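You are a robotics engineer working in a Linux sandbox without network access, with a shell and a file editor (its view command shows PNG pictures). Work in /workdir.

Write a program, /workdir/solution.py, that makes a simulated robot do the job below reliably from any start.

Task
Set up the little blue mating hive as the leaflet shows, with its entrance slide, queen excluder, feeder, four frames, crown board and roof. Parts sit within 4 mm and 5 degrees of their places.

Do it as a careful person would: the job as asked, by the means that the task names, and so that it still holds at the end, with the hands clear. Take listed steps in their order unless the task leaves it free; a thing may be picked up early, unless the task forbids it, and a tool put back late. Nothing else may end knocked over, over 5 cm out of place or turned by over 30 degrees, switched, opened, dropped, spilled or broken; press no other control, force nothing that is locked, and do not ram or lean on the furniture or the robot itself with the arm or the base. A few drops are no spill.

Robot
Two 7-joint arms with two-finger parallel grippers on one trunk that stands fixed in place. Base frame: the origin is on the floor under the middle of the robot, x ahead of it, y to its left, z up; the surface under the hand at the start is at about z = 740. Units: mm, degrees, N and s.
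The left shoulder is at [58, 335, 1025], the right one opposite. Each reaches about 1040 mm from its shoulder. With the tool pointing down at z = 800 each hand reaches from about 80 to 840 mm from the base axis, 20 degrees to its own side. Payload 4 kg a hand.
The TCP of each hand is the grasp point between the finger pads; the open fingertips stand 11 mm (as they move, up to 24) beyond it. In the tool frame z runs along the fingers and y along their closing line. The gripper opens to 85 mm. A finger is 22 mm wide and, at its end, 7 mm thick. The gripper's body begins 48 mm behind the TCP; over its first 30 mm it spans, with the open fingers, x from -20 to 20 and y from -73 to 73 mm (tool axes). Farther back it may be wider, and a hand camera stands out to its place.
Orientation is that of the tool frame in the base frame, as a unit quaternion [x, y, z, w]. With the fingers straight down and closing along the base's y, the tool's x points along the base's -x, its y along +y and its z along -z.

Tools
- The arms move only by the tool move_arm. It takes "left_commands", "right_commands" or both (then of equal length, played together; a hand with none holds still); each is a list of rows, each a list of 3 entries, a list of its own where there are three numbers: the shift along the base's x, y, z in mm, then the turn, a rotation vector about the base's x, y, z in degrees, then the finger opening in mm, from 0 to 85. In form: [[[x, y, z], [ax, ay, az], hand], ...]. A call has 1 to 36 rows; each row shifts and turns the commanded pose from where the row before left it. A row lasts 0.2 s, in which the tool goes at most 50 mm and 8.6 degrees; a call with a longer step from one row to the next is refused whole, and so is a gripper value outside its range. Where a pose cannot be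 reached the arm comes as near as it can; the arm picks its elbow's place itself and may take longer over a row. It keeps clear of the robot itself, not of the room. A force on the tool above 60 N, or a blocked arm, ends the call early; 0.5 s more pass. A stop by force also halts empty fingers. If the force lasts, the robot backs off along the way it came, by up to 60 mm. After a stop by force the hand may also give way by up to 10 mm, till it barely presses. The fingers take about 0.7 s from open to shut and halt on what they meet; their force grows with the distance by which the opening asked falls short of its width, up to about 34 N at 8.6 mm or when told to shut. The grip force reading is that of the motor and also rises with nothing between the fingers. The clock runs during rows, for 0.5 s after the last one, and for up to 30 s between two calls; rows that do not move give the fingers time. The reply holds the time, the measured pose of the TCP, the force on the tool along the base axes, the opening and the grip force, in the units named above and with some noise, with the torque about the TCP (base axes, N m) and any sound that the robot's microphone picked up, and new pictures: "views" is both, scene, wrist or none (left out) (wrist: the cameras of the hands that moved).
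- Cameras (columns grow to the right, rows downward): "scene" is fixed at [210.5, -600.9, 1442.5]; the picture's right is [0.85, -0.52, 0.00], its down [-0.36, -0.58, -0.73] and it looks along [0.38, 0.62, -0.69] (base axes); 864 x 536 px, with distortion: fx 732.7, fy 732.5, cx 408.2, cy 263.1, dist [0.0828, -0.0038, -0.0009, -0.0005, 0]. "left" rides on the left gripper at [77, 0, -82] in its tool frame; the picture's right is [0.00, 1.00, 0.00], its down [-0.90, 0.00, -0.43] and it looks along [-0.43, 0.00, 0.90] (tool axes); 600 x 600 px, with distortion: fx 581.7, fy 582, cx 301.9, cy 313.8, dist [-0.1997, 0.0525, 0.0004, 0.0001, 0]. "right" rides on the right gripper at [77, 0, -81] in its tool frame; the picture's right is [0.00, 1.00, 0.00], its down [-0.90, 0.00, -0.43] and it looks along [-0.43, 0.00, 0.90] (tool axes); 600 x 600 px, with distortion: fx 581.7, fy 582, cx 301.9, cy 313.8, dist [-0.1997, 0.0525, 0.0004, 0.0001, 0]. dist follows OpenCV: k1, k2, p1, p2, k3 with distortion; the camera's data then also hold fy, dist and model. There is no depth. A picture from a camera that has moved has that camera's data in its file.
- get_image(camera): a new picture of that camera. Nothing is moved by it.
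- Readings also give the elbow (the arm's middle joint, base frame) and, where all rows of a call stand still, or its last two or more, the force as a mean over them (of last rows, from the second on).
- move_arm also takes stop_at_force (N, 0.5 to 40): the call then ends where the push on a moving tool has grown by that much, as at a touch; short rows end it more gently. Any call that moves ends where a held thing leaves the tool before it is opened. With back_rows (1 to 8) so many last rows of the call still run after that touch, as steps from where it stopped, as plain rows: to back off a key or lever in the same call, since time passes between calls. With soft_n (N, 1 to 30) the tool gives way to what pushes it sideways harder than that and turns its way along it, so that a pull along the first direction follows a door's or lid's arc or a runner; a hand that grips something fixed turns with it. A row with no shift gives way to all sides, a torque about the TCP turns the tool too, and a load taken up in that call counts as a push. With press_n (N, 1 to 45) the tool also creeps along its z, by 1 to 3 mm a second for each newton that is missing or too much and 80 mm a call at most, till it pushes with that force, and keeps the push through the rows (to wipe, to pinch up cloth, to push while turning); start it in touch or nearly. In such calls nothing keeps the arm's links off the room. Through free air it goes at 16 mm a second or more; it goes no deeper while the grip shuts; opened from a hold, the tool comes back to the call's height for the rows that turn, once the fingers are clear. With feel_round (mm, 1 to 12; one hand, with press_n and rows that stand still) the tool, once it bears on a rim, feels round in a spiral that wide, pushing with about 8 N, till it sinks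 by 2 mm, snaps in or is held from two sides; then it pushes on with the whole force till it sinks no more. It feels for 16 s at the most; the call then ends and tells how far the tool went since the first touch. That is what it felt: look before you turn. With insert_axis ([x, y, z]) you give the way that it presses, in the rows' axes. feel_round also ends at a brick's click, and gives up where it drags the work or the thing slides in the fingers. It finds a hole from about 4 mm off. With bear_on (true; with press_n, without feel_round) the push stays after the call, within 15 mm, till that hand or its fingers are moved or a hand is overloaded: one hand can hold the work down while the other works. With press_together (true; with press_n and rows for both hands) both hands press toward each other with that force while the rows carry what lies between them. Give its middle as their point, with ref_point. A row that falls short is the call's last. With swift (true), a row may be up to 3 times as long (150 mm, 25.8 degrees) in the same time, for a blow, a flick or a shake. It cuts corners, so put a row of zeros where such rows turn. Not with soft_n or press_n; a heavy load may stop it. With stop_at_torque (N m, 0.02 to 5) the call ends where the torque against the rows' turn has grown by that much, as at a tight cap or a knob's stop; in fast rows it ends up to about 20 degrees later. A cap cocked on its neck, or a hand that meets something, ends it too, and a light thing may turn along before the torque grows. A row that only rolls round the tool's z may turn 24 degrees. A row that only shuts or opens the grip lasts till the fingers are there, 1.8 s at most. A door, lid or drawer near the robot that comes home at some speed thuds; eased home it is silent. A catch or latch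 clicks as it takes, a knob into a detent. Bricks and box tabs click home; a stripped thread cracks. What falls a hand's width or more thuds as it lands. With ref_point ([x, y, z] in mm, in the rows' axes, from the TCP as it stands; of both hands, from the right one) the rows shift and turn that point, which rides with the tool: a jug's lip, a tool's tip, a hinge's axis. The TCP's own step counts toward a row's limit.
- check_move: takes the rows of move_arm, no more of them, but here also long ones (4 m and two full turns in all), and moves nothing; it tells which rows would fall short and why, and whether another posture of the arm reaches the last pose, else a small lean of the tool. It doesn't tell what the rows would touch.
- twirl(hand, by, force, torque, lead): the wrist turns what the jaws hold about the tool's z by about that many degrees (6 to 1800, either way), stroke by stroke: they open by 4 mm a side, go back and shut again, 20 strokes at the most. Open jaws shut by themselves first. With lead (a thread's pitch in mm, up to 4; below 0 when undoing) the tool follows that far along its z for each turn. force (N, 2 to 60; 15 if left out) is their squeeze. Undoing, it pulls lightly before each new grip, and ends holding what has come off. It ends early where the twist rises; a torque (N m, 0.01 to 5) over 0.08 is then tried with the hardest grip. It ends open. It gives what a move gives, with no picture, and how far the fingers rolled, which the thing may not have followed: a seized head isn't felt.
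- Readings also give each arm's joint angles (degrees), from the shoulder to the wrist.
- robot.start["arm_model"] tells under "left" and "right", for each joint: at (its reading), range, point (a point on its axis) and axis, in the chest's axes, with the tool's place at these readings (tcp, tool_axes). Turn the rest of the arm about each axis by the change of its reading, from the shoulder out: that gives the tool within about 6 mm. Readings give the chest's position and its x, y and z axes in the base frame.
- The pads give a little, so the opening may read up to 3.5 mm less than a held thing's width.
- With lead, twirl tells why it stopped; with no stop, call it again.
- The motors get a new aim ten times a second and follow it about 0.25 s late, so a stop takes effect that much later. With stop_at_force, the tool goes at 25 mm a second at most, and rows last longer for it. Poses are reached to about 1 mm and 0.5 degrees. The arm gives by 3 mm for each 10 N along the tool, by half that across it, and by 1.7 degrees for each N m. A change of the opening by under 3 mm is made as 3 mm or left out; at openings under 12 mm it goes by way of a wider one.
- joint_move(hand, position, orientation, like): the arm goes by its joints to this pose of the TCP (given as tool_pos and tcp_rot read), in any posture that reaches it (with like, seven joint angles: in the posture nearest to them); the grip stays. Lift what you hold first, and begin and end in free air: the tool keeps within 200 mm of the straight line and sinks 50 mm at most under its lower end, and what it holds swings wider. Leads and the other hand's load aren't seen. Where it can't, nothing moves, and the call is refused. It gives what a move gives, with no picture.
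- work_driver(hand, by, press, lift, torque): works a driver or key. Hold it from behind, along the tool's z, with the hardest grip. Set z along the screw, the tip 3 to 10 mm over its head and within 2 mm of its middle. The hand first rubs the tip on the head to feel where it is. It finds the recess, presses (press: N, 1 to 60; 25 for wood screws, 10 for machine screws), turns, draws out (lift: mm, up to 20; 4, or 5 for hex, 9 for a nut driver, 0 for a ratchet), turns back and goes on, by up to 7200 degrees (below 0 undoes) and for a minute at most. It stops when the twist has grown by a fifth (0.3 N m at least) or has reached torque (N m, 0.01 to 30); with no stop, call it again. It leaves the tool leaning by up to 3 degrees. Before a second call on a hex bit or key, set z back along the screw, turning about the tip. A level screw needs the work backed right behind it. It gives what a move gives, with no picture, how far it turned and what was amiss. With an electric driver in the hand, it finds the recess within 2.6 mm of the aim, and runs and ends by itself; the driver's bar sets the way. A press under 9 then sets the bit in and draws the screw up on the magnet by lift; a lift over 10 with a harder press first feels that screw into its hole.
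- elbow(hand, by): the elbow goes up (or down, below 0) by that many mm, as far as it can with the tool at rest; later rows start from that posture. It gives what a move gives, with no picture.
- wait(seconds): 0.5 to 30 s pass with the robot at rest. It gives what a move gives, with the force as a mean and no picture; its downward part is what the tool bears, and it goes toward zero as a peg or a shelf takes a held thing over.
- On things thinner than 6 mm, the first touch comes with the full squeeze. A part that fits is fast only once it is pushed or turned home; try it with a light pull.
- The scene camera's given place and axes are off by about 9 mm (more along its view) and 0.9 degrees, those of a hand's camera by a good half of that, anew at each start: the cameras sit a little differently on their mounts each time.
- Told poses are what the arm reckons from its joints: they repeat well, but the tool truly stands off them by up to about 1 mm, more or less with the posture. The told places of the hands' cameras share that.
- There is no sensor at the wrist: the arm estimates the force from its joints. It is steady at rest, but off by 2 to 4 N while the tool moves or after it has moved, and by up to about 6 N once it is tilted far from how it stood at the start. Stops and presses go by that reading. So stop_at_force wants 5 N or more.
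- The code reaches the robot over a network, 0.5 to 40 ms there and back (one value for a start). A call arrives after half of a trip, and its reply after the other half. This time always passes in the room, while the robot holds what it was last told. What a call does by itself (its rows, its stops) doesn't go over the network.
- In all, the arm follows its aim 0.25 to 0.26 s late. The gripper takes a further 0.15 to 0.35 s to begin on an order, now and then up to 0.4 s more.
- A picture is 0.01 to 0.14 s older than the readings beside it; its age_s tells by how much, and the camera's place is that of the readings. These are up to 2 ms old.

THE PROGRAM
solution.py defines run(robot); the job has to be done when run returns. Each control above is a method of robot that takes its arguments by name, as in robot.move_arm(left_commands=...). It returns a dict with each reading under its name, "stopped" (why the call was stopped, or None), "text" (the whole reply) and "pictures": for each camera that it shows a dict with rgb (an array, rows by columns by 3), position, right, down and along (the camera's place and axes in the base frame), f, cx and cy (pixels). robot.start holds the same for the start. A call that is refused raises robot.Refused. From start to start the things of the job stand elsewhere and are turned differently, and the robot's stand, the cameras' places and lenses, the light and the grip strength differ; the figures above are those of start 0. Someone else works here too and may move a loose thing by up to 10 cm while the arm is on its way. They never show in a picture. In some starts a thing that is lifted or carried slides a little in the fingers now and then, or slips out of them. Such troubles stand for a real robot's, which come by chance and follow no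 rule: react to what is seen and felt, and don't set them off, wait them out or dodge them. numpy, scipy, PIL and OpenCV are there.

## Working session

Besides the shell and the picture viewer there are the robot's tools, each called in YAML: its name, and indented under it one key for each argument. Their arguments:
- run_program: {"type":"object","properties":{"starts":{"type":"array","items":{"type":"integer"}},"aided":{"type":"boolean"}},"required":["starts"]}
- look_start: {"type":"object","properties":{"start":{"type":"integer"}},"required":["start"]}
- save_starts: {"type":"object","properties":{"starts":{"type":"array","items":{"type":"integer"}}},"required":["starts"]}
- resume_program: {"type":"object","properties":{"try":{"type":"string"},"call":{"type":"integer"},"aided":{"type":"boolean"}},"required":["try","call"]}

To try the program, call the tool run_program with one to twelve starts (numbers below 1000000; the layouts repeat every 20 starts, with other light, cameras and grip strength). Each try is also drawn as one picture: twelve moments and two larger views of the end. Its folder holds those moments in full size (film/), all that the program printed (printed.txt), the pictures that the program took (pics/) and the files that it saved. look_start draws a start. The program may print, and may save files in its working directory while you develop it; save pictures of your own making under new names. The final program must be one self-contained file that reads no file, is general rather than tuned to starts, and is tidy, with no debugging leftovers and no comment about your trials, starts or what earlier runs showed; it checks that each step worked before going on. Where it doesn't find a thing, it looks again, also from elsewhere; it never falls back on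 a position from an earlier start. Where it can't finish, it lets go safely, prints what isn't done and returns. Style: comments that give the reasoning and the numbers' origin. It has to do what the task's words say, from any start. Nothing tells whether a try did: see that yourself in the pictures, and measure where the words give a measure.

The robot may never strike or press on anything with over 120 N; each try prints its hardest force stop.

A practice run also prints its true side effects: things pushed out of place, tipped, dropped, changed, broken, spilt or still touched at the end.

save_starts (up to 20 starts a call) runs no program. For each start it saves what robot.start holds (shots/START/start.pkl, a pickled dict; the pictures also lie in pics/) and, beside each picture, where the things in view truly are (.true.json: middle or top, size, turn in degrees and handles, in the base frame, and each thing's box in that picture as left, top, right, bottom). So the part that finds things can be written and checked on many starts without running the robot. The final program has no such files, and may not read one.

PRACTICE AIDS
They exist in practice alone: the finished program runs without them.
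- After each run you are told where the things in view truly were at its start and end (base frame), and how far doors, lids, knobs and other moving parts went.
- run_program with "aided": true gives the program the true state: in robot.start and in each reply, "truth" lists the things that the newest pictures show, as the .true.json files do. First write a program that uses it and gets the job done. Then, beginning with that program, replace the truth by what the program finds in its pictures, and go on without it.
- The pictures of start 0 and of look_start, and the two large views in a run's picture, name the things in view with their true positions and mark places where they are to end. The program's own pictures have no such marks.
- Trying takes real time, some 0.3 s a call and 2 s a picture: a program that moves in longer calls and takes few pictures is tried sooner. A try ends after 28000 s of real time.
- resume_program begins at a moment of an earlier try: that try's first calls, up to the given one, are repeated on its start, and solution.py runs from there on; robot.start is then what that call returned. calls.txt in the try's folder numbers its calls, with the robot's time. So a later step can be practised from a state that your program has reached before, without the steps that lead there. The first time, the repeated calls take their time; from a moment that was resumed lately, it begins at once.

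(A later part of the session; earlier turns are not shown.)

```bash
cd /workdir && cat src/a_base.py src/b_shapes.py
```

```text
"""Set up the blue mating hive: slide, excluder, feeder, four frames, crown board, roof.

Units are mm, degrees and N. A pose is a 4 x 4 matrix, in the base frame unless said otherwise.
"""
import collections
import functools
import itertools

import cv2
import numpy as np
from numpy.linalg import inv, norm
from scipy.spatial import ConvexHull
from scipy.spatial.transform import Rotation

TABLE = 740.0           # height of the table top, from the robot's data sheet
BOARD = TABLE + 8.0     # the two boards that carry the parts are 8 mm thick
X, Y, Z = np.eye(3)


class Trouble(Exception):
    """A step did not work; the caller may look again and retry."""


class GiveUp(Exception):
    """The job cannot be finished."""


# ---------------------------------------------------------------- geometry

def unit(v):
    return np.asarray(v, float) / norm(v)


def make_pose(rotation=np.eye(3), place=(0, 0, 0)):
    pose = np.eye(4)
    pose[:3, :3], pose[:3, 3] = rotation, place
    return pose


def shift(*step):
    return make_pose(place=np.ravel(step))


def turn(axis, angle):
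    return make_pose(Rotation.from_rotvec(unit(axis) * angle, degrees=True).as_matrix())


def flat(x, y, z, yaw):
    return shift(x, y, z) @ turn(Z, yaw)


def nudge(six):
    """The pose change given by a shift and a rotation vector."""
    return make_pose(cv2.Rodrigues(np.radians(np.asarray(six[3:], float)))[0], six[:3])


def lifted(pose, height):
    return shift(0, 0, height) @ pose


def backed(tool, distance):
    """The tool drawn back along its fingers."""
    return tool @ shift(0, 0, -distance)


def rotation_vector(pose):
    return Rotation.from_matrix(pose[:3, :3]).as_rotvec(degrees=True)


def apply(pose, points):
    return np.asarray(points, float) @ pose[:3, :3].T + pose[:3, 3]


def gap(a, b):
    """Distance and angle between two poses."""
    return norm(a[:3, 3] - b[:3, 3]), norm(rotation_vector(inv(a) @ b))


def between(a, b, part):
    """The pose that lies this part of the way from a to b."""
    step = nudge(np.r_[0, 0, 0, part * rotation_vector(inv(a) @ b)])
    return make_pose((a @ step)[:3, :3], a[:3, 3] + part * (b[:3, 3] - a[:3, 3]))


def yaw_of(pose):
    return np.degrees(np.arctan2(pose[1, 0], pose[0, 0]))


def lean_of(pose):
    return np.degrees(np.arccos(np.clip(pose[2, 2], -1, 1)))


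def wrap(angle):
    return (angle + 180) % 360 - 180


def tool_pose(place, along, camera_side):
    """The tool at a place, with its fingers pointing along and its camera toward camera_side."""
    z = unit(along)
    y = unit(np.cross(z, camera_side))
    return make_pose(np.column_stack([np.cross(y, z), y, z]), place)


def all_round(count):
    """So many directions, spread evenly over the sphere."""
    z = np.linspace(-1, 1, 2 * count + 1)[1::2]
    angle = np.pi * (3 - 5 ** 0.5) * np.arange(count)
    return np.c_[np.sqrt(1 - z * z) * np.cos(angle), np.sqrt(1 - z * z) * np.sin(angle), z]


def box_distance(points, boxes):
    """Signed distance of each point from the nearest box; boxes is (n, 3 axes, low and high)."""
    x, y, z = (np.maximum(boxes[:, i, :1] - points[:, i], points[:, i] - boxes[:, i, 1:]) for i in range(3))
    outside = np.sqrt(np.maximum(x, 0) ** 2 + np.maximum(y, 0) ** 2 + np.maximum(z, 0) ** 2)
    return (outside + np.minimum(np.maximum(np.maximum(x, y), z), 0)).min(0)


def hidden(eye, points, boxes, skin=0.4):
    """Which points are hidden from the eye. The boxes shrink by skin, so their own edges show."""
    ray = np.moveaxis(points - eye, -1, 0)
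    ray = np.ascontiguousarray(1 / np.where(np.abs(ray) < 1e-6, 1e-6, ray))
    blocked = np.zeros(ray.shape[1:], bool)
    for box in boxes:
        enter, leave = 0, 1
        for (low, high), start, slope in zip(box, np.moveaxis(eye, -1, 0), ray):
            a, b = (low + skin - start) * slope, (high - skin - start) * slope
            enter, leave = np.maximum(enter, np.minimum(a, b)), np.minimum(leave, np.maximum(a, b))
        blocked |= enter < leave
    return blocked


# ---------------------------------------------------------------- the things

def wire(boxes, spacing):
    """Points along the twelve edges of each box."""
    points = []
    for box, axis in itertools.product(boxes, range(3)):
        spans = list(box)
        spans[axis] = np.linspace(*box[axis], 2 + int(np.ptp(box[axis]) / spacing))
        points += itertools.product(*spans)
    return np.unique(points, axis=0)


class Shape:
    """A rigid thing: boxes (x0, x1, y0, y1, z0, z1, colour) and the edges that show well.

    The origin is under the middle of the thing as it stands in the hive. A search for it starts
    from the mark, a point that shows within halo pixels of the given paint from most sides.
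    An edge is given by its ends; a rounded edge also by the outward directions of its two sides.
    All sizes were measured by fitting these models to calibrated pictures.
    """

    def __init__(self, name, boxes, edges, mark, paint, halo=3, spacing=8.0):
        self.name, self.mark, self.paint, self.halo = name, np.array(mark, float), paint, halo
        self.boxes = np.array([box[:6] for box in boxes], float).reshape(-1, 3, 2)
        self.box_colours = np.array([box[6] for box in boxes])
        self.corners, self.wire = wire(self.boxes, np.inf), wire(self.boxes, spacing / 2)
        self.bounds = np.c_[self.corners.min(0), self.corners.max(0)][None]
        self.middle = self.bounds[0].mean(1)
        rows = []
        for edge in edges:
            a, b, *sides = np.array([*edge, 0 * X, 0 * X][:4])
            count = max(2, int(norm(b - a) / 3))
            rows += [(point, unit(b - a), *sides) for point in np.linspace(a, b, count + 2)[1:-1]]
        self.edge_points, self.edge_ways, *self.edge_sides = np.moveaxis(rows, 1, 0)
        skin, colours = [], []
        for box, colour in zip(self.boxes, self.box_colours):
            cells = [np.linspace(lo, hi, 2 * int(np.ceil((hi - lo) / spacing)) + 1)[1::2]
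                     for lo, hi in box]
            for axis, side in itertools.product(range(3), range(2)):
                face = list(itertools.product(*cells[:axis], [box[axis, side]], *cells[axis + 1:]))
                outside = np.array(face) + np.eye(3)[axis] * (side - 0.5)
                face = np.array(face)[box_distance(outside, self.boxes) > 0]
                skin += list(face)
                colours += [colour] * len(face)
        self.skin, self.colours = np.array(skin), np.array(colours)

    def showing(self, eye, pick=slice(None)):
        """Which edge points show. A rounded edge shows only where just one side faces the eye."""
        points = self.edge_points[pick]
        one, two = (((eye - points) * side[pick]).sum(-1) for side in self.edge_sides)
        return np.where(one == 0, ~hidden(eye, points, self.boxes), one * two < 0)

    def resting(self, down, level):
        """A pose on a level surface in which this direction of the shape points down."""
        pose = inv(tool_pose((0, 0, 0), -np.asarray(down), (1, 0.01, 0.02)))
        return shift(0, 0, level - apply(pose, self.corners)[:, 2].min()) @ pose

    def stable_sides(self):
        """The outward directions of the sides on which the shape can lie."""
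        hull, centre, sides = ConvexHull(self.corners), self.skin.mean(0), []
        for *down, depth in hull.equations:
            foot = centre - (np.dot(down, centre) + depth) * np.array(down)
            if (hull.equations @ np.r_[foot, 1]).max() < 1e-3 and all(
                    np.dot(down, other) < 0.99 for other in sides):
                sides.append(np.array(down))
        return sides


def ring(a, b, z, corner=0.0):
    """The sides of the level rectangle +-a by +-b, without its rounded corners."""
    return ([((corner - a, s * b, z), (a - corner, s * b, z)) for s in (-1, 1)]
            + [((s * a, corner - b, z), (s * a, b - corner, z)) for s in (-1, 1)])


def posts(a, b, low, high):
    return [((s * a, t * b, low), (s * a, t * b, high)) for s in (-1, 1) for t in (-1, 1)]


def chain(*points):
    return list(zip(points, points[1:]))


def circle(x, radius, z, sides):
    angles = np.linspace(0, 2 * np.pi, sides + 1)
    return chain(*[(x + radius * np.cos(a), radius * np.sin(a), z) for a in angles])


def moved(edges, step):
    return list(np.array(edges, float) + step)


# Hive: x runs toward the feeder's end. The entrance, with its landing board and the two rails
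# for the slide, is in the wall at -y.
RIM = 112.0
HIVE_OUTSIDE = [
    (-108, 108, -56, -55, 0, RIM - 1, 'blue'), (-108, 108, 55, 56, 0, RIM - 1, 'blue'),
    (-108, -107, -56, 56, 0, RIM - 1, 'blue'), (107, 108, -56, 56, 0, RIM - 1, 'blue'),
    (-80, -10, -78, -56, 0, 12, 'yellow'),
    (-70.9, -60, -62.3, -56, 12, 52.7, ''), (-30.3, -19.4, -62.3, -56, 12, 52.7, '')]
HIVE_OUTLINE = (ring(108, 56, RIM) + posts(108, 56, 10, RIM)
                + chain((-80, -56, 12), (-80, -78, 12), (-10, -78, 12), (-10, -56, 12))
                + [((x, -62.3, 18), (x, -62.3, 50)) for x in (-70.9, -60, -30.3, -19.4)]
                + [((x, -62.3, 52.7), (x + 6, -62.3, 52.7)) for x in (-66, -30.3)])
HIVE = Shape('hive', HIVE_OUTSIDE + [
    (-108, 108, -55.9, -44, 0, RIM, 'wood'), (-108, 108, 44, 55.9, 0, RIM, 'wood'),
    (-107.9, -96, -55, 55, 0, RIM, 'wood'), (96, 107.9, -55, 55, 0, RIM, 'wood'),
    (-96, 96, -44, 44, 0, 12, 'wood')],
    HIVE_OUTLINE + [((x, -44, RIM), (x, 44, RIM)) for x in (-96, 96)]
    + [((48, y, RIM), (96, y, RIM)) for y in (-44, 44)]
    + [((x, y, 20), (x, y, 105)) for x in (34.3, 46.3) for y in (-39, 39)],
    (0, 0, 60), 'wood', spacing=16)

CROWN_EDGES = (ring(108, 56, 6) + circle(0, 11, 22, 12)
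               + circle(-101, 3.8, 6, 6) + circle(101, 3.8, 6, 6))
CROWN = Shape('crown board', [(-108, 108, -56, 56, 0, 6, 'wood'), (-10, 10, -10, 10, 6, 23, 'wood')],
              CROWN_EDGES + ring(108, 56, 0), (0, 0, 6), 'wood', spacing=16)
COVERED_HIVE = Shape('hive', HIVE_OUTSIDE + [
    (-107, 107, -55, 55, 0, RIM, ''), (-108, 108, -56, 56, RIM, RIM + 6, 'wood'),
    (-10, 10, -10, 10, RIM + 6, RIM + 23, 'wood')],
    HIVE_OUTLINE + moved(CROWN_EDGES, (0, 0, RIM)), (0, 0, RIM + 6), 'wood', spacing=16)

# Slide: a thin plate with clipped lower corners; the red tab points to -y.
SLIDE = Shape('entrance slide', [
    (-20, 20, -1.1, 1.1, 0, 70, 'grey'), (-7.8, 7.8, -20.7, -1.1, 55.4, 69.3, 'red')],
    [edge for y in (-1.1, 1.1) for edge in
     chain((-20, y, 3), (-20, y, 70), (20, y, 70), (20, y, 3)) + [((-17, y, 0), (17, y, 0))]]
    + moved(ring(7.8, 9.8, 55.4, 2) + ring(7.8, 9.8, 69.3, 2), (0, -10.9, 0))
    + [((x, -20.7, 57), (x, -20.7, 68)) for x in (-7.8, 7.8)],
    (0, -11, 62.5), 'red', halo=25, spacing=6)

# Excluder: a solid border, wider at the top, round a field of slots.
EXCLUDER = Shape('queen excluder', [
    (-1.5, 1.5, -43, 43, 83, 97, 'yellow'), (-1.5, 1.5, -43, 43, 0, 8, 'yellow'),
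    (-1.5, 1.5, -43, -36, 8, 83, 'yellow'), (-1.5, 1.5, 36, 43, 8, 83, 'yellow'),
    (-1.5, 1.5, -36, 36, 8, 83, '')],
    ring(1.5, 43, 97) + ring(1.5, 43, 0) + posts(1.5, 43, 0, 97), (0, 0, 93), 'yellow', halo=7)

# Feeder: a slightly tapered tub with a 10 mm bar across its mouth. Its lip and corners are rounded.
FEEDER_OUTLINE = [(a, b, Z, unit(np.add(a, b) * (1, 1, 0))) for a, b in ring(23.3, 42.2, 95.7, 5)]
for angle in range(0, 360, 30):
    first, out, last = (turn(Z, angle + more)[:3, 0] for more in (0, 15, 30))
    FEEDER_OUTLINE.append((np.sign(out) * (15.7, 35, 0) + 5.3 * out + 4 * Z,
                           np.sign(out) * (18, 37.1, 0) + 5.3 * out + 92 * Z, first - Z / 40, last - Z / 40))
FEEDER = Shape('feeder', [
    (-22.8, -21, -38, 38, 50, 96, 'green'), (21, 22.8, -38, 38, 50, 96, 'green'),
    (-19, 19, -42, -40, 50, 96, 'green'), (-19, 19, 40, 42, 50, 96, 'green'),
    (-21, 21, -5, 5, 66, 95.5, 'green'), (-20.8, 20.8, -40.1, 40.1, 0, 50, 'green')],
    FEEDER_OUTLINE + ring(20.7, 39.7, 96, 5) + ring(20.8, 40.1, 1, 5)
    + [((-19, y, 95.5), (19, y, 95.5)) for y in (-5, 5)], (0, 0, 93), 'green', halo=7)

FRAME = Shape('frame', [
    (-8, 8, -50, 50, 80, 89, 'wood'), (-6, 6, -38, -31, 0, 80, 'wood'),
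    (-6, 6, 31, 38, 0, 80, 'wood'), (-6, 6, -31, 31, 0, 6, 'wood'),
    (-1, 1, -31, 31, 6, 80, 'wood')],
    ring(8, 50, 89, 1) + ring(8, 50, 80, 1) + posts(6, 38, 2, 78) + ring(6, 38, 0, 1),
    (0, 0, 85), 'wood')

ROOF = Shape('roof', [
    (-121.5, 121.5, -69.5, 69.5, 43, 46, 'grey'), (-118, 118, -66, 66, 0, 43, 'blue'),
    (-40, 40, -10, 10, 46, 66, 'wood')],
    ring(121.3, 69.4, 46.2) + ring(118, 66, 0) + posts(118, 66, 1, 42) + ring(39.5, 9.7, 66, 2),
    (0, 0, 60), 'wood', spacing=16)

# The boards lie with their x along the row of frames. The fittings board carries the slide's
# stand and the racks of the four frames and the excluder.
RACKS = [shift(x, 65, 8) for x in (-105, -55, -5, 45, 105)]
PARTS_BOARD = Shape('parts board', [(-140, 140, -145, 145, 0, 8, 'any')],
                    ring(140, 145, 8), (0, 0, 8), 'any', spacing=40)
FITTINGS_BOARD = Shape('fittings board', [
    (-140, 140, -145, 145, 0, 8, 'any'), (45, 95, -83, -67, 8, 36, '')]
    + [(rack[0, 3] - 12, rack[0, 3] + 12, 38, 92, 8, 28, '') for rack in RACKS],
    ring(140, 145, 8) + moved(ring(24.7, 7.8, 36), (70, -75, 0)), (0, 0, 8), 'any', spacing=20)


# ---------------------------------------------------------------- the hand and its grips

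def fingertip(opening):
    """How far the fingertips stand beyond the TCP; they swing forward as they shut."""
    return float(np.interp(opening, (0, 15, 30, 45, 60, 72, 85),
                           (23.5, 23.8, 23.2, 21.5, 18.7, 15.5, 11)))


class Hand:
    """The hand's shape in its tool frame: body, camera and wrist, pads and finger links."""

    def __init__(self, opening):
        half, tip = opening / 2, fingertip(opening)
        body = np.reshape([(-20, 20, -45, 45, -80, -48), (-40, 40, -45, 45, -150, -80),
                           (40, 100, -25, 25, -125, -68), (-48, 100, -48, 48, -230, -150),
                           (-48, 48, -48, 48, -350, -230)], (-1, 3, 2))
        # The outer link runs from behind the pad to a knuckle that stands out even when shut.
        knuckle = np.interp(opening, (0, 85), (-58, -80))
        link = np.linspace((half + 31, tip - 45), (63 + opening / 8, knuckle), 4)
        pieces = [(11, half, half + 7, tip - 38, tip), (11, half + 7, half + 12.5, tip - 36, tip - 7),
                  (14, half + 1, half + 18, tip - 48, tip - 35), (20, half * 0.6, half + 12, -80, tip - 43),
                  (14, half, link[-1, 0], knuckle - 16, knuckle)]
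        pieces += [(14, half, max(a[0], b[0]), b[1], a[1]) for a, b in zip(link, link[1:])]
        self.fingers = np.array([((-x, x), sorted((side * near, side * far)), (low, high))
                                 for side in (-1, 1) for x, near, far, low, high in pieces])
        self.boxes = np.r_[body, self.fingers]
        self.corners = wire(self.boxes, np.inf)
        self.wire = np.r_[wire(body, 25), wire(self.fingers, 6)]


hand_shape = functools.lru_cache()(Hand)


def clearance(shape, pose, others):
    """The least distance of a shape from the (shape, pose) others; below 0 where they overlap."""
    least = np.inf
    for other, other_pose in others:
        for a, b, a_in_b in ((shape, other, inv(other_pose) @ pose),
                             (other, shape, inv(pose) @ other_pose)):
            points = apply(a_in_b, a.wire)
            near = ((points > b.corners.min(0) - 50) & (points < b.corners.max(0) + 50)).all(1)
            if near.any():
                least = min(least, box_distance(points[near], b.boxes).min())
    return least


# The tool's pose in the thing's frame, the width that it pinches, the opening with which it
# comes near, and a cost that ranks the grips.
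Grip = collections.namedtuple('Grip', 'tool width opening cost')


def pinches(spot, closing, toward, width, opening, depths, swing, cost=0.0):
    """Grips whose fingertips go one of the depths past a spot.

    The fingers point toward it, or up to swing degrees off that about their closing line; the
    camera may be on either side. Straight and deep is best.
    """
    grips = []
    for angle, depth, side in itertools.product(range(-swing, swing + 1, 10), depths, (-1, 1)):
        along = turn(closing, angle)[:3, :3] @ unit(toward)
        tool = tool_pose(spot + along * (depth - fingertip(width)), along, side * np.cross(closing, along))
        grips.append(Grip(tool, width, opening, cost + abs(angle) / 2 + 2 * (max(depths) - depth)))
    return grips


def joined(lists):
    return list(itertools.chain(*lists))


# First the grip that each part is made for, then grips for a part that lies in some other way.
GRIPS = {
    HIVE: joined(pinches((0, y, RIM), Y, -Z, 12, 40, (30,), 20) for y in (-50, 50)),
    SLIDE: pinches((0, -16, 60), X, (0, 0.57, -0.82), 16, 32, (7, 12), 20)
    + pinches((0, -11, 62), X, (0, 0.97, -0.26), 16, 32, (0, 3, 6), 20, 15)
    + joined(pinches((0, y, 62.3), Z, way, 14, 30, (0, 3, 6), 30, 30) for y, way in ((-11, Y), (-14, X), (-14, -X)))
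    + joined(pinches((0, 0, z), X, -Y, 40, 50, (3, 6, 9, 12, 15), 60, abs(z - 32) / 2)
             for z in (14, 22, 32, 44, 54, 64))
    + joined(pinches((0, 0, z), (1, skew, 0), (skew, -1, 0), 40, 48, (7, 10), 40, 15 + z / 4)
             for z in (36, 46, 58) for skew in (-0.17, 0.17))
    + joined(pinches((20 * s, 0, z), Y, -s * X, 2.2, opening, (13, 20), 40, abs(z - 24) / 2 + 20 - opening)
             for s in (-1, 1) for z in (12, 24, 36) for opening in (20, 12))
    + joined(pinches((20 * s, 0, 35), Z, -s * X, 70, 80, (6, 12), 50, 40) for s in (-1, 1))
    + pinches((0, 0, 35), Z, -Y, 70, 80, (4, 8), 20, 40),
    EXCLUDER: pinches((0, 0, 97), X, -Z, 3, 26, (12, 30), 30)
    + joined(pinches(EXCLUDER.middle - reach * way, X, way, 3, 20, (10, 18), 40, 30)
             for way, reach in ((Y, 43), (-Y, 43), (Z, 48.5)))
    + joined(pinches((1.5 * s, 0, z), Y, -s * X, 86, 85, (0.3,), 0, 70 + abs(z - 48))
             for s in (-1, 1) for z in (48, 33, 63, 18, 78)),
    FEEDER: pinches((0, 0, 95.5), Y, -Z, 10, 32, (12, 19, 26), 50)
    + joined(pinches(FEEDER.middle - reach * way, X, way, 44, 66, (28,), 20, 30)
             for way, reach in ((Y, 42), (-Y, 42), (Z, 48)))
    + joined(pinches((21 * s, 0, z), Y, -s * X, 81, 85, (20,), 20, 60 - z) for s in (-1, 1) for z in (18, 28)),
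    FRAME: pinches((0, 0, 89), X, -Z, 16, 38, (6.5, 12), 30) + pinches((0, 0, 89), X, -Z, 16, 23, (5.5,), 0, 20)
    + joined(pinches((0, 0, z), Y, way, 76, 85, (2, 5), 30, 30) for way in (X, -X) for z in (20, 42))
    + joined(pinches(FRAME.middle - reach * way, X, way, 12, 32, (12,), 30, 30)
             for way, reach in ((Y, 38), (-Y, 38), (Z, 44.5))),
    CROWN: pinches((0, 0, 23), X, -Z, 22, 50, (11, 15), 20)
    + pinches((0, 0, 23), Y, -Z, 22, 50, (11, 15), 20, 15)
    + joined(pinches((0, 56 * s, 3), Z, -s * Y, 6, 26, (20,), 30, 30) for s in (-1, 1)),
    ROOF: pinches((0, 0, 66), Y, -Z, 20, 50, (13, 18), 20)}
```

```bash
cd /workdir && cat src/d_arm.py
```

```text
# ---------------------------------------------------------------- the arms

CAMERA_PLACE = np.array([77.0, 0.0, -82.0])     # in the tool frame, from the data sheet
CAMERA_ALONG = unit([-0.43, 0.0, 0.90])
TOUCH = 8.0     # N; a push counts as a touch only well above the force estimate's 2 to 4 N error
FELL_SHORT = 'it fell short'


class Arm:
    """One arm: what it can reach, its moves and its camera."""

    def __init__(self, robot, side):
        self.robot, self.side = robot, side
        self.sign = 1 if side == 'left' else -1
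        model = robot.start['arm_model'][side]
        points = np.array(model['point']) + robot.start['chest position']
        self.shoulder = np.r_[points[0, :2], points[1, 2]]
        self.upper, self.fore = norm(points[3] - points[1]), norm(points[5] - points[3])
        self.hand_length = norm(np.subtract(model['tcp'], model['point'][5]))
        self.limits = np.array(model['range'])
        self.mount_error, self.whites = np.eye(4), []
        self.other = self.load = None   # the other arm; the Thing in this hand
        self.note(robot.start)
        self.jaw = 85.0     # the opening asked for

    def note(self, reply):
        side = self.side
        self.pose = make_pose(Rotation.from_quat(reply[side + '_tcp_rot']).as_matrix(),
                              reply[side + '_tool_pos'])
        self.opening, self.joints = reply[side + '_opening'], reply[side + '_joint angles']
        self.force = np.array(reply[side + '_force'])
        if self.load:
            self.load.pose = self.pose @ self.load.in_hand

    @property
    def shape(self):
        return hand_shape(round(self.opening))

    def forearm(self, point, beyond=(0, 0, 0)):
        """The first four joint angles, with the elbow up, and the way that the forearm then stands.

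        They bring to the point what lies so far beyond the wrist, in the forearm's axes.
        """
        reach, (x, y, z) = np.subtract(point, self.shoulder), np.add(beyond, self.fore * Z)
        out, link = np.sqrt(max(reach[:2] @ reach[:2] - y * y, 1)), np.hypot(x, z)
        bend = np.arccos(np.clip((out ** 2 + reach[2] ** 2 - self.upper ** 2 - link ** 2)
                                 / (2 * self.upper * link), -1, 1))
        pitch = np.arctan2(out, reach[2]) - np.arctan2(link * np.sin(bend), self.upper + link * np.cos(bend))
        swing, pitch, bend = np.degrees(
            [np.arctan2(reach[1], reach[0]) - np.arctan2(y, out), pitch, bend - np.arctan2(x, z)])
        return [-self.sign * swing, pitch, 0, bend], turn(Z, swing) @ turn(Y, pitch + bend)

    def posture(self, pose):
        """Joint angles that reach the pose with the elbow up, and the degrees they have to spare."""
        joints, forearm = self.forearm(backed(pose, self.hand_length)[:3, 3])
        wrist = inv(forearm) @ pose @ turn(Z, 180)
        joints = np.r_[joints, np.degrees([self.sign * np.arctan2(wrist[1, 2], wrist[0, 2]),
                                           np.arccos(np.clip(wrist[2, 2], -1, 1)),
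                                           self.sign * np.arctan2(wrist[2, 1], -wrist[2, 0])])]
        # A nearly straight elbow or wrist counts as a limit too: the arm loses a freedom there.
        spare = min(*(joints - self.limits[:, 0]), *(self.limits[:, 1] - joints),
                    joints[3] - 18, joints[5] - 12)
        return joints, spare

    def spare(self, *poses):
        return min(self.posture(pose)[1] for pose in poses)

    def route(self, start, goal):
        """Poses from start to goal. The TCP goes straight, which keeps a load over the table, and
        the wrist's three joints turn evenly, so none comes nearer to its limit than at the ends."""
        ends = [np.r_[pose[:3, 3], self.posture(pose)[0][4:]] for pose in (start, goal)]
        change, poses = ends[1] - ends[0], []
        count = int(2 + max(norm(change[:3]) / 35, norm(change[3:]) / 6))
        for *point, swing, bend, roll in np.linspace(*ends, count)[1:]:
            hand = turn(Z, self.sign * swing) @ turn(Y, bend) @ turn(Z, self.sign * roll + 180)
            poses.append(shift(point) @ self.forearm(point, self.hand_length * hand[:3, 2])[1] @ hand)
        return poses

    def move(self, *poses, step=40.0, swing=8.0, **options):
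        """Go in straight lines through the poses. Returns why it stopped early, or None."""
        rows = []
        for last, pose in zip((self.pose, *poses), poses):
            way, roll = pose[:3, 3] - last[:3, 3], rotation_vector(pose @ inv(last))
            count = int(max(1, np.ceil(norm(way) / step), np.ceil(norm(roll) / swing)))
            rows += [[(way / count).tolist(), (roll / count).tolist(), float(self.jaw)]] * count
        for i in range(0, len(rows), 36):
            try:
                reply = self.robot.move_arm(**{self.side + '_commands': rows[i:i + 36]}, **options)
            except self.robot.Refused as refusal:
                return str(refusal)
            self.note(reply)
            if reply['stopped']:
                return reply['stopped']
        distance, angle = gap(self.pose, poses[-1])
        return FELL_SHORT if distance > 5 or angle > 3 else None

    def settle(self, pose):
        """Go exactly to a pose near by; the joints' friction leaves a single move 1 mm off."""
        for _ in range(3):
            distance, angle = gap(self.pose, pose)
            if distance > 0.5 or angle > 0.25:
                stopped = self.move(pose, step=10, swing=3)
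                if stopped:
                    raise Trouble(f'the {self.side} arm was stopped: {stopped}')

    def feel_to(self, goal, step=4.0):
        """Go slowly along a straight line until a touch. Returns why it stopped early, or None.

        The line is cut into stretches, and each makes up for the error of the one before.
        """
        start, length = self.pose, gap(self.pose, goal)[0]
        for part in [d / length for d in (4, length - 18) if 3 < d < length - 3] + [1]:
            stopped = self.move(between(start, goal, part), step=step, swing=2, stop_at_force=TOUCH)
            if stopped:
                return stopped
        return None

    def grip(self, opening):
        self.jaw = min(opening, 85)
        self.move(self.pose)

    def holds(self, width):
        """The pads give by up to 3.5 mm; empty fingers read within 0.3 mm of what was asked."""
        return self.opening > max(width - 4, self.jaw + 0.55, 1)

    def outline(self):
        """The corners of the hand and of its load, in the tool frame."""
        corners = self.shape.corners
        if self.load:
            corners = np.r_[corners, apply(self.load.in_hand, self.load.shape.corners)]
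        return corners

    def over(self, pose, level):
        """The pose, raised so that hand and load are above a level."""
        return lifted(pose, max(0, level - apply(pose, self.outline())[:, 2].min()))

    def way_to(self, goal, level):
        """Poses that lead up, and across above a level to over the goal."""
        start = self.over(self.pose, level)
        return [start] + [self.over(pose, level) for pose in self.route(start, self.over(goal, level))]

    def swing_to(self, pose):
        """Go by the joints into the elbow-up posture, in free air. False if there is no way."""
        like = np.clip(self.posture(pose)[0], self.limits[:, 0], self.limits[:, 1])
        try:
            self.note(self.robot.joint_move(
                hand=self.side, position=pose[:3, 3].tolist(), like=like.tolist(),
                orientation=Rotation.from_matrix(pose[:3, :3]).as_quat().tolist()))
        except self.robot.Refused:
            return False
        return True

    def travel(self, goal, level, way=None):
        """Go up, across above a level or by the given way, and down to a pose."""
        step = 28 if self.load else 45
        usual = np.abs(self.posture(self.pose)[0] - self.joints).max() < 50
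        stopped = self.move(*way or self.way_to(goal, level), step=step) if usual else FELL_SHORT
        if stopped == FELL_SHORT:
            # A joint move may sink by 50 mm on its way.
            self.move(self.over(self.pose, level + 60), step=step)
            if not self.swing_to(self.over(goal, level + 60)):
                self.swing_to(self.over(self.rest_pose(), level + 60))
            stopped = self.move(*self.way_to(goal, level), step=step)
        if not stopped and gap(self.pose, goal)[0] > 3:
            stopped = self.move(goal, step=20)
        if stopped:
            raise Trouble(f'the {self.side} arm was stopped: {stopped}')

    def view(self):
        return View(self.robot.get_image(camera=self.side)['pictures'][self.side], self)

    def heading(self, point):
        """The direction in which a point lies from the shoulder, in degrees."""
        return np.degrees(np.arctan2(point[1] - self.shoulder[1], point[0] - self.shoulder[0]))

    def looking_at(self, point, distance, side, tilt, lean):
        """A tool pose whose camera looks at a point.

        The camera stands off toward the heading side, tilt degrees from the vertical; with the
        fingers straight down that is 25. The whole hand then leans outward by lean, for reach.
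        """
        outward = turn(Z, self.heading(point))[:3, 0]
        pose = (turn(np.cross(outward, Z), lean)
                @ tool_pose((0, 0, 0), -Z, turn(Z, side)[:3, 0]) @ turn(Y, 25 - tilt))
        return shift(point - apply(pose, CAMERA_PLACE + distance * CAMERA_ALONG)) @ pose

    def rest_pose(self):
        return tool_pose((400, self.sign * 470, 1050), -Z, X)
```

```bash
cd /workdir && cat src/e_bench.py
```

```text
# ---------------------------------------------------------------- what is where

# Sets of viewpoints: the side from which the camera looks, and its tilt from the vertical.
STEEP_VIEWS = (90, 25), (0, 0), (-90, 25)
LOW_VIEWS = (-125, 45), (0, 40), (125, 45)


class Thing:
    """A thing on the table, as far as it is known.

    A part has a seat, its pose in the hive. Its lead lists the offsets from the seat at which it
    is lined up by sight on its way in.
    """

    def __init__(self, shape, seat=None, lead=()):
        self.shape, self.name, self.seat, self.lead = shape, shape.name, seat, lead
        self.pose = self.in_hand = self.grip = self.missed_at = None
        self.seated, self.lost = False, True
        self.edges = 0      # the share of its edges that the pictures last bore out
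        self.tried = []     # tool poses at which a grip on it failed, or a push began

    def seats(self, hive):
        """Its seats in the base frame: all parts but the slide fit either way round."""
        return [hive @ self.seat @ turn(Z, yaw) for yaw in (0, 180)[:1 if self.shape is SLIDE else 2]]

    def is_home(self, hive, pose):
        """Whether a pose is its seat, judged at the part's top, which is all that shows.

        A part that is down and in its own groove or notch cannot be far off from wall to wall.
        """
        limits = (3.2, 3.2 if self.shape is SLIDE else 6, 3)
        return any((np.abs(apply(inv(seat) @ pose, self.shape.mark) - self.shape.mark) < limits).all()
                   and gap(pose, seat)[1] < 7 for seat in self.seats(hive))

    def lining_up(self, hive, seat):
        return [shift(hive[:3, :3] @ offset) @ seat for offset in self.lead]


class Bench:
    """The two arms and all things on the table; finds and follows them with the hands' cameras."""

    def __init__(self, robot):
        self.left, self.right = self.arms = Arm(robot, 'left'), Arm(robot, 'right')
        self.left.other, self.right.other = self.right, self.left
        self.hive = Thing(HIVE)
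        self.fittings_board, self.parts_board = Thing(FITTINGS_BOARD), Thing(PARTS_BOARD)
        # Each lead brings the part's foot 10 to 14 mm over what it has to pass. The slide comes in
        # from the front, over its rails, which end 40 mm above its seat.
        self.slide = Thing(SLIDE, shift(-45.2, -58.1, 12), [(0, -28, 50), (0, -4, 50)])
        self.excluder = Thing(EXCLUDER, shift(40.3, 0, 12), [(0, 0, 112)])
        self.feeder = Thing(FEEDER, shift(71.2, 0, 12), [(0, 0, 114)])
        self.frames = [Thing(FRAME, shift(x, 0, 21), [(0, 0, 105)]) for x in (-76, -45, -14, 17)]
        self.crown = Thing(CROWN, shift(0, 0, RIM), [(0, 0, 24)])
        self.roof = Thing(ROOF, shift(0, 0, 98), [(0, 0, 51)])
        self.parts = [self.slide, self.excluder, self.feeder, *self.frames, self.crown, self.roof]
        self.random = np.random.default_rng(0)
        self.things = [self.hive, self.fittings_board, self.parts_board, *self.parts]

    def scene(self, *without):
        """Shape and pose of all known things but these."""
        return [(t.shape, t.pose) for t in self.things if not t.lost and t not in without
                and not (t is self.crown and t.seated)]

    def top(self):
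        """A level 13 mm above all that stands on the table."""
        tops = [apply(pose, shape.corners)[:, 2].max()
                for shape, pose in self.scene(self.left.load, self.right.load)]
        return max([TABLE + RIM + 1, *tops]) + 13

    def put_hive(self, pose):
        """Note the hive's pose; the parts in it go along."""
        for part in self.parts:
            if part.seated:
                part.pose = pose @ inv(self.hive.pose) @ part.pose
        self.hive.pose = pose

    def table_edge(self):
        """The table's front edge lies 185 mm before the middle of the boards."""
        return 200 if self.fittings_board.lost else self.fittings_board.pose[0, 3] - 185

    def room(self, tool, opening, *without):
        """How far a hand at this pose stays from the table, the leaflet and the things."""
        hand = hand_shape(opening)
        x, _, z = apply(tool, hand.corners).T
        least = min(z.min() - TABLE, clearance(hand, tool, self.scene(*without)))
        if not self.fittings_board.lost:
            # The leaflet's easel leans back by 30 degrees and is 265 high. Its foot is at least
            # 165 behind the middle of the boards, and behind a part that has fallen there.
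            foot = max([self.fittings_board.pose[0, 3] + 165,
                        *(apply(thing.pose, thing.shape.corners)[:, 0].max() - 15 for thing in without)])
            least = min(least, np.maximum(0.87 * (foot - x) + 0.5 * (z - TABLE), z - TABLE - 265).min())
        return least

    def crowding(self, part, points):
        """By how much the other things reach into the cone that a hand needs over each point.

        It counts alike if a point is near the table's edge, or too far for an upright hand.
        """
        points = np.array(points)[:, :2]
        reach = np.min([norm(points - arm.shoulder[:2], axis=1) for arm in self.arms], axis=0)
        total = np.maximum(reach - 620, 0) + np.maximum(self.table_edge() + 120 - points[:, 0], 0) / 3
        for shape, pose in self.scene(part):
            x, y, height = (apply(pose, shape.wire) - BOARD * Z).T
            needed = np.interp(height, (-3, -2, 5, 45, 80), (0, 36, 48, 62, 75))
            total += [(needed - np.hypot(x - a, y - b)).max(initial=0) for a, b in points]
        return total

    def open_spots(self):
        """Spots well inside the table, which ends 40 mm before the boards and 160 beside them."""
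        (x, right), (_, left) = self.fittings_board.pose[:2, 3], self.parts_board.pose[:2, 3]
        return np.array(list(itertools.product(np.arange(x - 100, x + 101, 20),
                                               np.arange(right - 190, left + 191, 20))))

    # ------------------------------------------------------------ moving about

    def low_way(self, arm, goal):
        """A way for a loaded hand, as low as the things allow: a part that slips out from higher
        up may bounce off the table. Each pose is also as high as its two neighbours need."""
        load, top = arm.load, self.top()

        def clear(pose):
            return (clearance(load.shape, pose @ load.in_hand, self.scene(load)) > 18
                    and self.room(pose, round(arm.opening), load) > 18)

        poses = arm.way_to(goal, BOARD + 20)
        levels = [next((level for level in np.arange(BOARD + 20, top, 20) if clear(arm.over(pose, level))), top)
                  for pose in poses]
        return [arm.over(pose, max(levels[max(0, i - 1):i + 2])) for i, pose in enumerate(poses)]

    def go(self, arm, goal):
        """Travel to a pose; the other arm makes way first if it is idle and in the way."""
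        other, load = arm.other, arm.load
        way = self.low_way(arm, goal) if load else arm.way_to(goal, self.top())
        crossed = arm.sign * (goal[1, 3] - other.pose[1, 3]) < 0
        moving = [(arm.shape, np.eye(4))] + ([(load.shape, load.in_hand)] if load else [])
        if not other.load and (crossed or any(
                clearance(other.shape, inv(pose) @ other.pose, moving) < 30 for pose in [goal, *way[:0:-2]])):
            self.rest(other)
        arm.travel(goal, self.top(), way)

    def rest(self, arm):
        if gap(arm.pose, arm.rest_pose())[0] > 20:
            arm.travel(arm.rest_pose(), self.top())

    def take_viewpoint(self, arm, point, distance, side=None, tilt=0, avoid=()):
        """Bring the camera to the free viewpoint that is nearest to the one asked for.

        side is the camera's heading from the point; left out, it is on the arm's far side.
        """
        side = arm.heading(point) if side is None else side
        if arm.other.load:
            avoid = [*avoid, (arm.other.shape, arm.other.pose), (arm.other.load.shape, arm.other.load.pose)]
        choices = itertools.product(range(-20, 51, 10), (0, 40, 90), (0, -20, 20, -45, 45))
        for lean, farther, aside in sorted(choices, key=lambda c: abs(c[0]) + c[1] / 4 + abs(c[2]) / 2):
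            pose = arm.looking_at(np.asarray(point, float), distance + farther, side + aside, tilt, lean)
            if (arm.spare(pose, arm.over(pose, self.top())) > 5 and self.room(pose, 85) > 25
                    and apply(pose, hand_shape(85).corners)[:, 2].min() > self.top() - 30
                    and clearance(hand_shape(85), pose, avoid) > 35):
                if gap(arm.pose, pose)[0] > 2:
                    arm.jaw = 85.0
                    try:
                        self.go(arm, pose)
                    except Trouble as trouble:
                        print(f'Looking from where the hand got to: {trouble}')
                return True
        return False

    def look(self, arm, point, distance, *angles):
        """Pictures of a point, one for each (side from the arm's far side, tilt) in reach."""
        other = arm.other
        if other.load and norm(other.pose[:2, 3] - point[:2]) < 300:
            aside = shift(0, point[1] + other.sign * 300 - other.pose[1, 3], 0) @ other.pose
            other.move(other.over(other.pose, self.top()), other.over(aside, self.top()), step=25)
        return [arm.view() for side, tilt in angles or [(0, 0)]
                if self.take_viewpoint(arm, point, distance, arm.heading(point) + side, tilt)]

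    def nearer_arm(self, point):
        free = [arm for arm in self.arms if not arm.load]
        return min(free, key=lambda arm: norm(point[:2] - arm.shoulder[:2]))

    # ------------------------------------------------------------ finding things

    def possible(self, thing, pose):
        """Whether a thing can be there: over the table, and not within a frame or the feeder.

        Only the slide is small enough for that.
        """
        middle, skin = apply(pose, thing.shape.middle), apply(pose, thing.shape.skin)
        others = [t for t in (self.feeder, *self.frames) if t is not thing and not t.lost and thing is not self.slide]
        return middle[0] > self.table_edge() and middle[2] > TABLE - 5 and all(
            np.mean(box_distance(apply(inv(t.pose), skin), t.shape.bounds) < -1) < 0.15 for t in others)

    def accept(self, thing, pose, shares, expected=False):
        """Take a fitted pose as the thing's if it is possible and the pictures bear it out.

        Where the thing was expected, good edges or good paint will do: shade and glare spoil either.
        """
        edges, paint = shares
        if expected and (edges > 0.8 or (edges > 0.6 and paint > 0.75)):
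            edges = paint = 1
        if (edges < 0.7 or paint < {SLIDE: 0.15, EXCLUDER: 0.3}.get(thing.shape, 0.45)
                or apply(pose, thing.shape.corners)[:, 2].min() < TABLE - 5 or not self.possible(thing, pose)):
            return False
        thing.lost, thing.edges = False, shares[0]
        if thing is self.hive:
            self.put_hive(flat(*pose[:2, 3], TABLE, yaw_of(pose)) if lean_of(pose) < 1.2 else pose)
        else:
            thing.pose = pose if thing in self.parts else flat(*pose[:2, 3], TABLE, yaw_of(pose))
        return True

    def follow(self, thing, views, spread):
        """Find a thing again within spread of where it is thought to be."""
        if thing.pose is None or not views:
            return False
        return self.accept(thing, *track(thing.shape, views, thing.pose, spread, self.scene(thing)), True)

    def spot(self, thing, views, centre, radius, fallen=False):
        """Search pictures for a thing: as it stands and then, if it may have fallen, lying in any way."""
        shape, blockers, found = thing.shape, self.scene(thing), []
        level = BOARD if thing in self.parts else TABLE
        yaws = (range(0, 180, 5) if thing in self.parts else
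                range(0, 360, 5) if thing is self.hive else range(-120, -59, 3))
        sides = [shape.resting(down, level - 3) for down in shape.stable_sides()]

        def on_level(rests, yaws, paint=shape.paint):
            return trials_on_level(shape, views, rests, yaws, centre, radius, paint)

        def worth(fit):
            # Of two fits the one that shows more is better: little evidence agrees by chance.
            pose = fit[0]
            return merit(fit) + likeness(shape, views, pose[None, :3, :3], pose[None, None, :3, 3], 3, blockers)[0, 0] / 2

        lying = on_level(sides, range(0, 360, 10)), FREE
        kinds = [lying if shape is SLIDE else (on_level([shift(0, 0, level)], yaws), STANDING)]
        if fallen:
            kinds.append((trials_in_space(shape, views, centre, radius, blockers, self.table_edge()), FREE))
            # The slide may hide its tab, and then shows only by its edges.
            kinds.append((on_level(sides, range(0, 360, 10), 'any'), FREE) if shape is SLIDE else lying)
            # In a seat too little of a part shows for a search.
            found = [track(shape, views, part.seats(self.hive.pose)[0], (3, 3, 5, 3, 3, 3), blockers)
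                     for part in self.parts if part is thing or (part.shape is shape and not part.seated)]
        for trials, stray in kinds if views else ():
            fresh = search(shape, views, trials, stray, blockers, functools.partial(self.possible, thing))
            if fresh and stray is FREE and shape in (FRAME, EXCLUDER):
                # These are nearly square, so the best fit may be some quarter turns out.
                best = max(fresh, key=worth)[0] @ shift(shape.middle)
                fresh += [track(shape, views, best @ turn(X, angle) @ shift(-shape.middle), FREE, blockers)
                          for angle in range(0, 360, 90)]
            found = sorted(found + fresh, key=worth, reverse=True)
            if found and (found[0][1][0] > 0.93 or worth(found[0]) > 1.6) and self.accept(thing, *found[0]):
                return True
        return any(self.accept(thing, *fit) for fit in found)

    def find(self, thing, near=None):
        """Look for a thing near where it was, then all over the table; end with a close look.

        A fit with few edges may be a chance likeness, and counts only once no better one is near.
        """
        near = np.r_[(apply(thing.pose, thing.shape.middle) if near is None else near)[:2], BOARD + 30]
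        grid = [np.array([x, y, BOARD + 30]) for x in (440, 660) for y in (-480, -240, 0, 240, 480)]
        rounds = [(near, STEEP_VIEWS, 0.78), (near, LOW_VIEWS, 0.78), (near, STEEP_VIEWS, 0.7)]
        rounds += [(point, STEEP_VIEWS, 0.74) for point in sorted(grid, key=lambda p: norm(p - near))]
        for point, angles, least in rounds:
            thing.lost = True
            views = self.look(self.nearer_arm(point), point, 400, *angles)
            if not self.follow(thing, views, (10, 10, 10, 8, 8, 8)) or thing.edges < 0.78:
                self.spot(thing, views, point, 200, thing in self.parts)
            edges = thing.edges
            if not thing.lost and self.confirm(thing) and max(edges, thing.edges) > least:
                return
        raise GiveUp(f'the {thing.name} was not found')

    def confirm(self, thing):
        """Look at a thing closely from two or three sides."""
        point = apply(thing.pose, thing.shape.middle)
        distance = 220 + 0.8 * np.ptp(thing.shape.corners, axis=0).max()
        views = self.look(self.nearer_arm(point), point, distance, (0, 0), (100, 30), (-100, 30))
        found = self.follow(thing, views, (5, 5, 5, 4, 4, 4))
        if found and thing is self.excluder:
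            thing.pose = right_way_up(views, thing.pose)
        return found

    def see_hive(self, views):
        """Update the hive's pose and tie the views to it, which cancels each camera's own error."""
        if not self.follow(self.hive, views, (8, 8, 1, 0.4, 0.4, 3)):
            before = self.hive.pose
            if not self.spot(self.hive, views, before[:3, 3], 130):
                self.find(self.hive)
            if gap(before, self.hive.pose)[0] > 12:
                return False
        for view in views:
            seen, _ = refine(self.hive.shape, [view], self.hive.pose, (2, 2, 2, 0.4, 0.4, 0.6),
                             self.scene(self.hive))
            view.correction = self.hive.pose @ inv(seen) @ view.correction
        return True

    def take_stock(self, thing):
        """Find a thing that has got away, and the loose parts that it may have knocked."""
        point = np.r_[apply(thing.pose, thing.shape.middle)[:2], BOARD + 30]
        near = [part for part in self.parts if part is not thing and not part.seated
                and box_distance(apply(inv(part.pose), [point]), part.shape.boxes)[0] < 110]
        thing.lost = True
        if near:
            point[:2] = (point[:2] + np.mean([part.pose[:2, 3] for part in near], axis=0)) / 2
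            views = self.look(self.nearer_arm(point), point, 400, *STEEP_VIEWS)
            for part in near:
                part.lost = not self.follow(part, views, (4, 4, 2, 3, 3, 3))
        for part in [thing, *near]:
            if part.lost:
                self.find(part)

    def survey(self):
        """Calibrate both cameras on the hive and find all things."""
        self.rest(self.left)
        if not any(self.sight_hive(np.array([x, y, TABLE + 60]))
                   and self.calibrated(self.right) and self.calibrated(self.left)
                   for x, y in ((560, 0), (480, 100), (600, -150), (680, 100), (450, -100))):
            raise Trouble('the hive was not found')
        self.rest(self.left)

        # The fittings lie to the right of the hive, the crown board and the roof to its left.
        point = np.array([540, self.hive.pose[1, 3] - 300, BOARD])
        if not self.spot(self.fittings_board, self.look(self.right, point, 480), point, 200):
            self.find(self.fittings_board, point)
        board = self.fittings_board.pose
        point = board[:3, 3] + (0, 0, 30)
        views = self.look(self.right, point, 400, (100, 20), (0, 0), (-100, 20))
        racked = [*self.frames, self.excluder]
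        for part, rack in zip(racked, RACKS):
            part.pose, part.lost = board @ rack, False
        for part in racked:
            part.lost = not self.follow(part, views, (4, 6, 1, 2, 1, 2))
        for part in [self.feeder, *(part for part in racked if part.lost), self.slide]:
            if not (self.spot(part, views, point, 230) and (part is not self.slide or self.confirm(part))):
                self.find(part, point)

        point = point + (0, 585, 0)
        views = self.look(self.left, point, 430, (0, 0), (100, 20))
        for thing in (self.roof, self.crown, self.parts_board):
            if not self.spot(thing, views, point, 100 if thing is self.parts_board else 230):
                self.find(thing, point)

    def sight_hive(self, point):
        """A first, rough pose of the hive; its height is left free, as the camera may be off."""
        self.right.mount_error = self.left.mount_error = np.eye(4)
        views = self.look(self.right, point, 430)
        trials = trials_on_level(HIVE, views, [shift(0, 0, TABLE)], range(0, 360, 5), point, 230, 'wood')
        found = [track(HIVE, views, pose, (10, 10, 15, 1, 1, 3))
                 for pose, _ in sorted(search(HIVE, views, trials, STANDING), key=merit)[-3:]]
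        pose, (edges, _) = max(found, key=merit, default=(np.eye(4), (0, 0)))
        self.hive.pose, self.hive.lost = flat(*pose[:2, 3], TABLE, yaw_of(pose)), edges < 0.6
        return not self.hive.lost

    def calibrated(self, arm):
        point = self.hive.pose[:3, 3] + (0, 0, 90)
        # Views from two distances tell a shifted camera from a turned one.
        views = joined(self.look(arm, point, distance, angles) for distance, angles in (
            (330, (115, 25)), (200, (0, 15)), (280, (-115, 25))))
        if len(views) < 2:
            return False
        # The far views come first: in them the hive is found most surely.
        pose = calibrate(arm, views, calibrate(arm, views[::2], self.hive.pose))
        # Only the grooves and the landing board tell the hive's two ends apart.
        ways = [refine(HIVE, views, way) for way in (pose, pose @ turn(Z, 180))]
        return self.accept(self.hive, *max(ways, key=merit))
```

```bash
cd /workdir && cat runs/030_start90/printed.txt | head -40; cat dev/t72.py; cat dev/t31.py; cat dev/ed.py
```

```text
Trying again: the right arm cannot reach the seat of the frame
Trying again: the frame cannot be passed to the other hand
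Trying again: the frame cannot be passed to the other hand
Trying again: the right arm cannot reach the seat of the frame
Trying again: the frame cannot be passed to the other hand
Trying again: the frame cannot be passed to the other hand
Trying again: the right arm cannot reach the seat of the frame
Trying again: the frame cannot be passed to the other hand
Trying again: the frame cannot be passed to the other hand
Trying again: the right arm cannot reach the seat of the frame
Trying again: the frame cannot be passed to the other hand
Trying again: the frame cannot be passed to the other hand
Stopped: the frame could not be put in its place. Not in place: frame, frame, frame, frame, crown board, roof
from off import *
run,n=sys.argv[1],int(sys.argv[2]); j=job_at(run,n); a=j.left if sys.argv[3:4]==["l"] else j.right
part=[p for p in j.parts if not p.seated][0]; print(part.name,pr(part.pose),pr(j.hive.pose), [pr(p.pose) for p in j.parts if p.seated])
if len(sys.argv)>4: part.pose=part.pose@nudge(np.array(sys.argv[4:10],float))
part.in_hand=inv(a.pose)@part.pose; a.load=part; tool=inv(part.in_hand); print('tool',tool[:3,3],tool[:3,2],tool[:3,0])
for seat in part.seats(j.hive.pose):
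    print('spare',[round(a.spare(p@tool),1) for p in (seat,*part.lining_up(j.hive.pose,seat))], a.posture(seat@tool)[0], 'lean',tool_lean(seat@tool))
    print('  room',[float(round(j.room(lifted(seat@tool,up),21,part),1)) for up in range(0,16)])
    print('  ',[(t.name,round(clearance(hand_shape(21),lifted(seat@tool,8),[(t.shape,t.pose)]),1)) for t in j.things if t is not part][:7])
from off import *
import sys
for s in map(int,sys.argv[1:]):
  j=job_truth(s); j.hive.pose=j.work_place(); p=j.slide; out=f'{s} hive {j.hive.pose[:2,3]} board {j.fittings_board.pose[:2,3]}:'; t=time.time()
  for k in range(4):
    c=j.choose_grip(p,4,1.5)
    if c:
        out+=f' {c[0].side} w{c[1].width} lean {tool_lean(p.pose@c[1].tool):.0f}'
        if j.seat_for(c[0],p,c[1].tool,c[1].width) is None:
            m=j.meeting(c[0],p,c[1],j.seating_grips(c[0].other,p)); out+=f' meet {apply(m[0],SLIDE.middle)-j.hive.pose[:3,3]}'
        break
    g=next(((a,g) for a,g in j.grips_on(p,p.pose,j.arms) if j.can_pick(a,p,g,1.5)),None)
    if g:
        a=g[0]; p.grip=g[1]; p.in_hand=inv(g[1].tool); a.load=p
        def go(arm,tool): p.pose=tool@p.in_hand
        j.go=go; j.put_down=lambda arm: None; j.set_aside(a); a.load=None; p.pose=lifted(p.pose,-10)
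        out+=f' aside w{g[1].width} to {apply(p.pose,SLIDE.middle)-j.fittings_board.pose[:3,3]}'; continue
    r=j.choose_push(p,False)
    if not r: out+=' no push'; break
    w=(r[2]-r[1])[:3,3]; out+=f' push {w[:2].round()}'; p.pose=shift(w-4*unit(w))@p.pose
  out+=' |'
  for part in j.parts:
    if part is not j.slide:
        r=j.choose_grip(part,4,1.5)
        out+=' None' if not r else f' {r[0].side[0]}{tool_lean(part.pose@r[1].tool):.0f}'+('H' if j.seat_for(r[0],part,r[1].tool,r[1].width) is None else '')
    part.pose=part.seats(j.hive.pose)[0]; part.seated=True
    if part is j.crown: j.hive.shape=COVERED_HIVE
  print(out,f'{time.time()-t:.0f}s',flush=True)
def sub(f, a, b, n=1):
    f={'A':'a_base','B':'b_shapes','C':'c_view','D':'d_arm','E':'e_bench','J':'f_job'}.get(f,f)
    f=f'/workdir/src/{f}.py' if '/' not in f else f
    s=open(f).read(); assert s.count(a)>=1, (f,a); open(f,'w').write(s.replace(a,b,n))
def cut(f, a, b, new):
    """replace from the start of a up to (not including) b"""
    f={'A':'a_base','B':'b_shapes','C':'c_view','D':'d_arm','E':'e_bench','J':'f_job'}.get(f,f)
    f=f'/workdir/src/{f}.py' if '/' not in f else f
    s=open(f).read(); i=s.index(a); k=s.index(b,i+1) if b else len(s); open(f,'w').write(s[:i]+new+s[k:])
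A,B,C,D,E,J='ABCDEJ'
```

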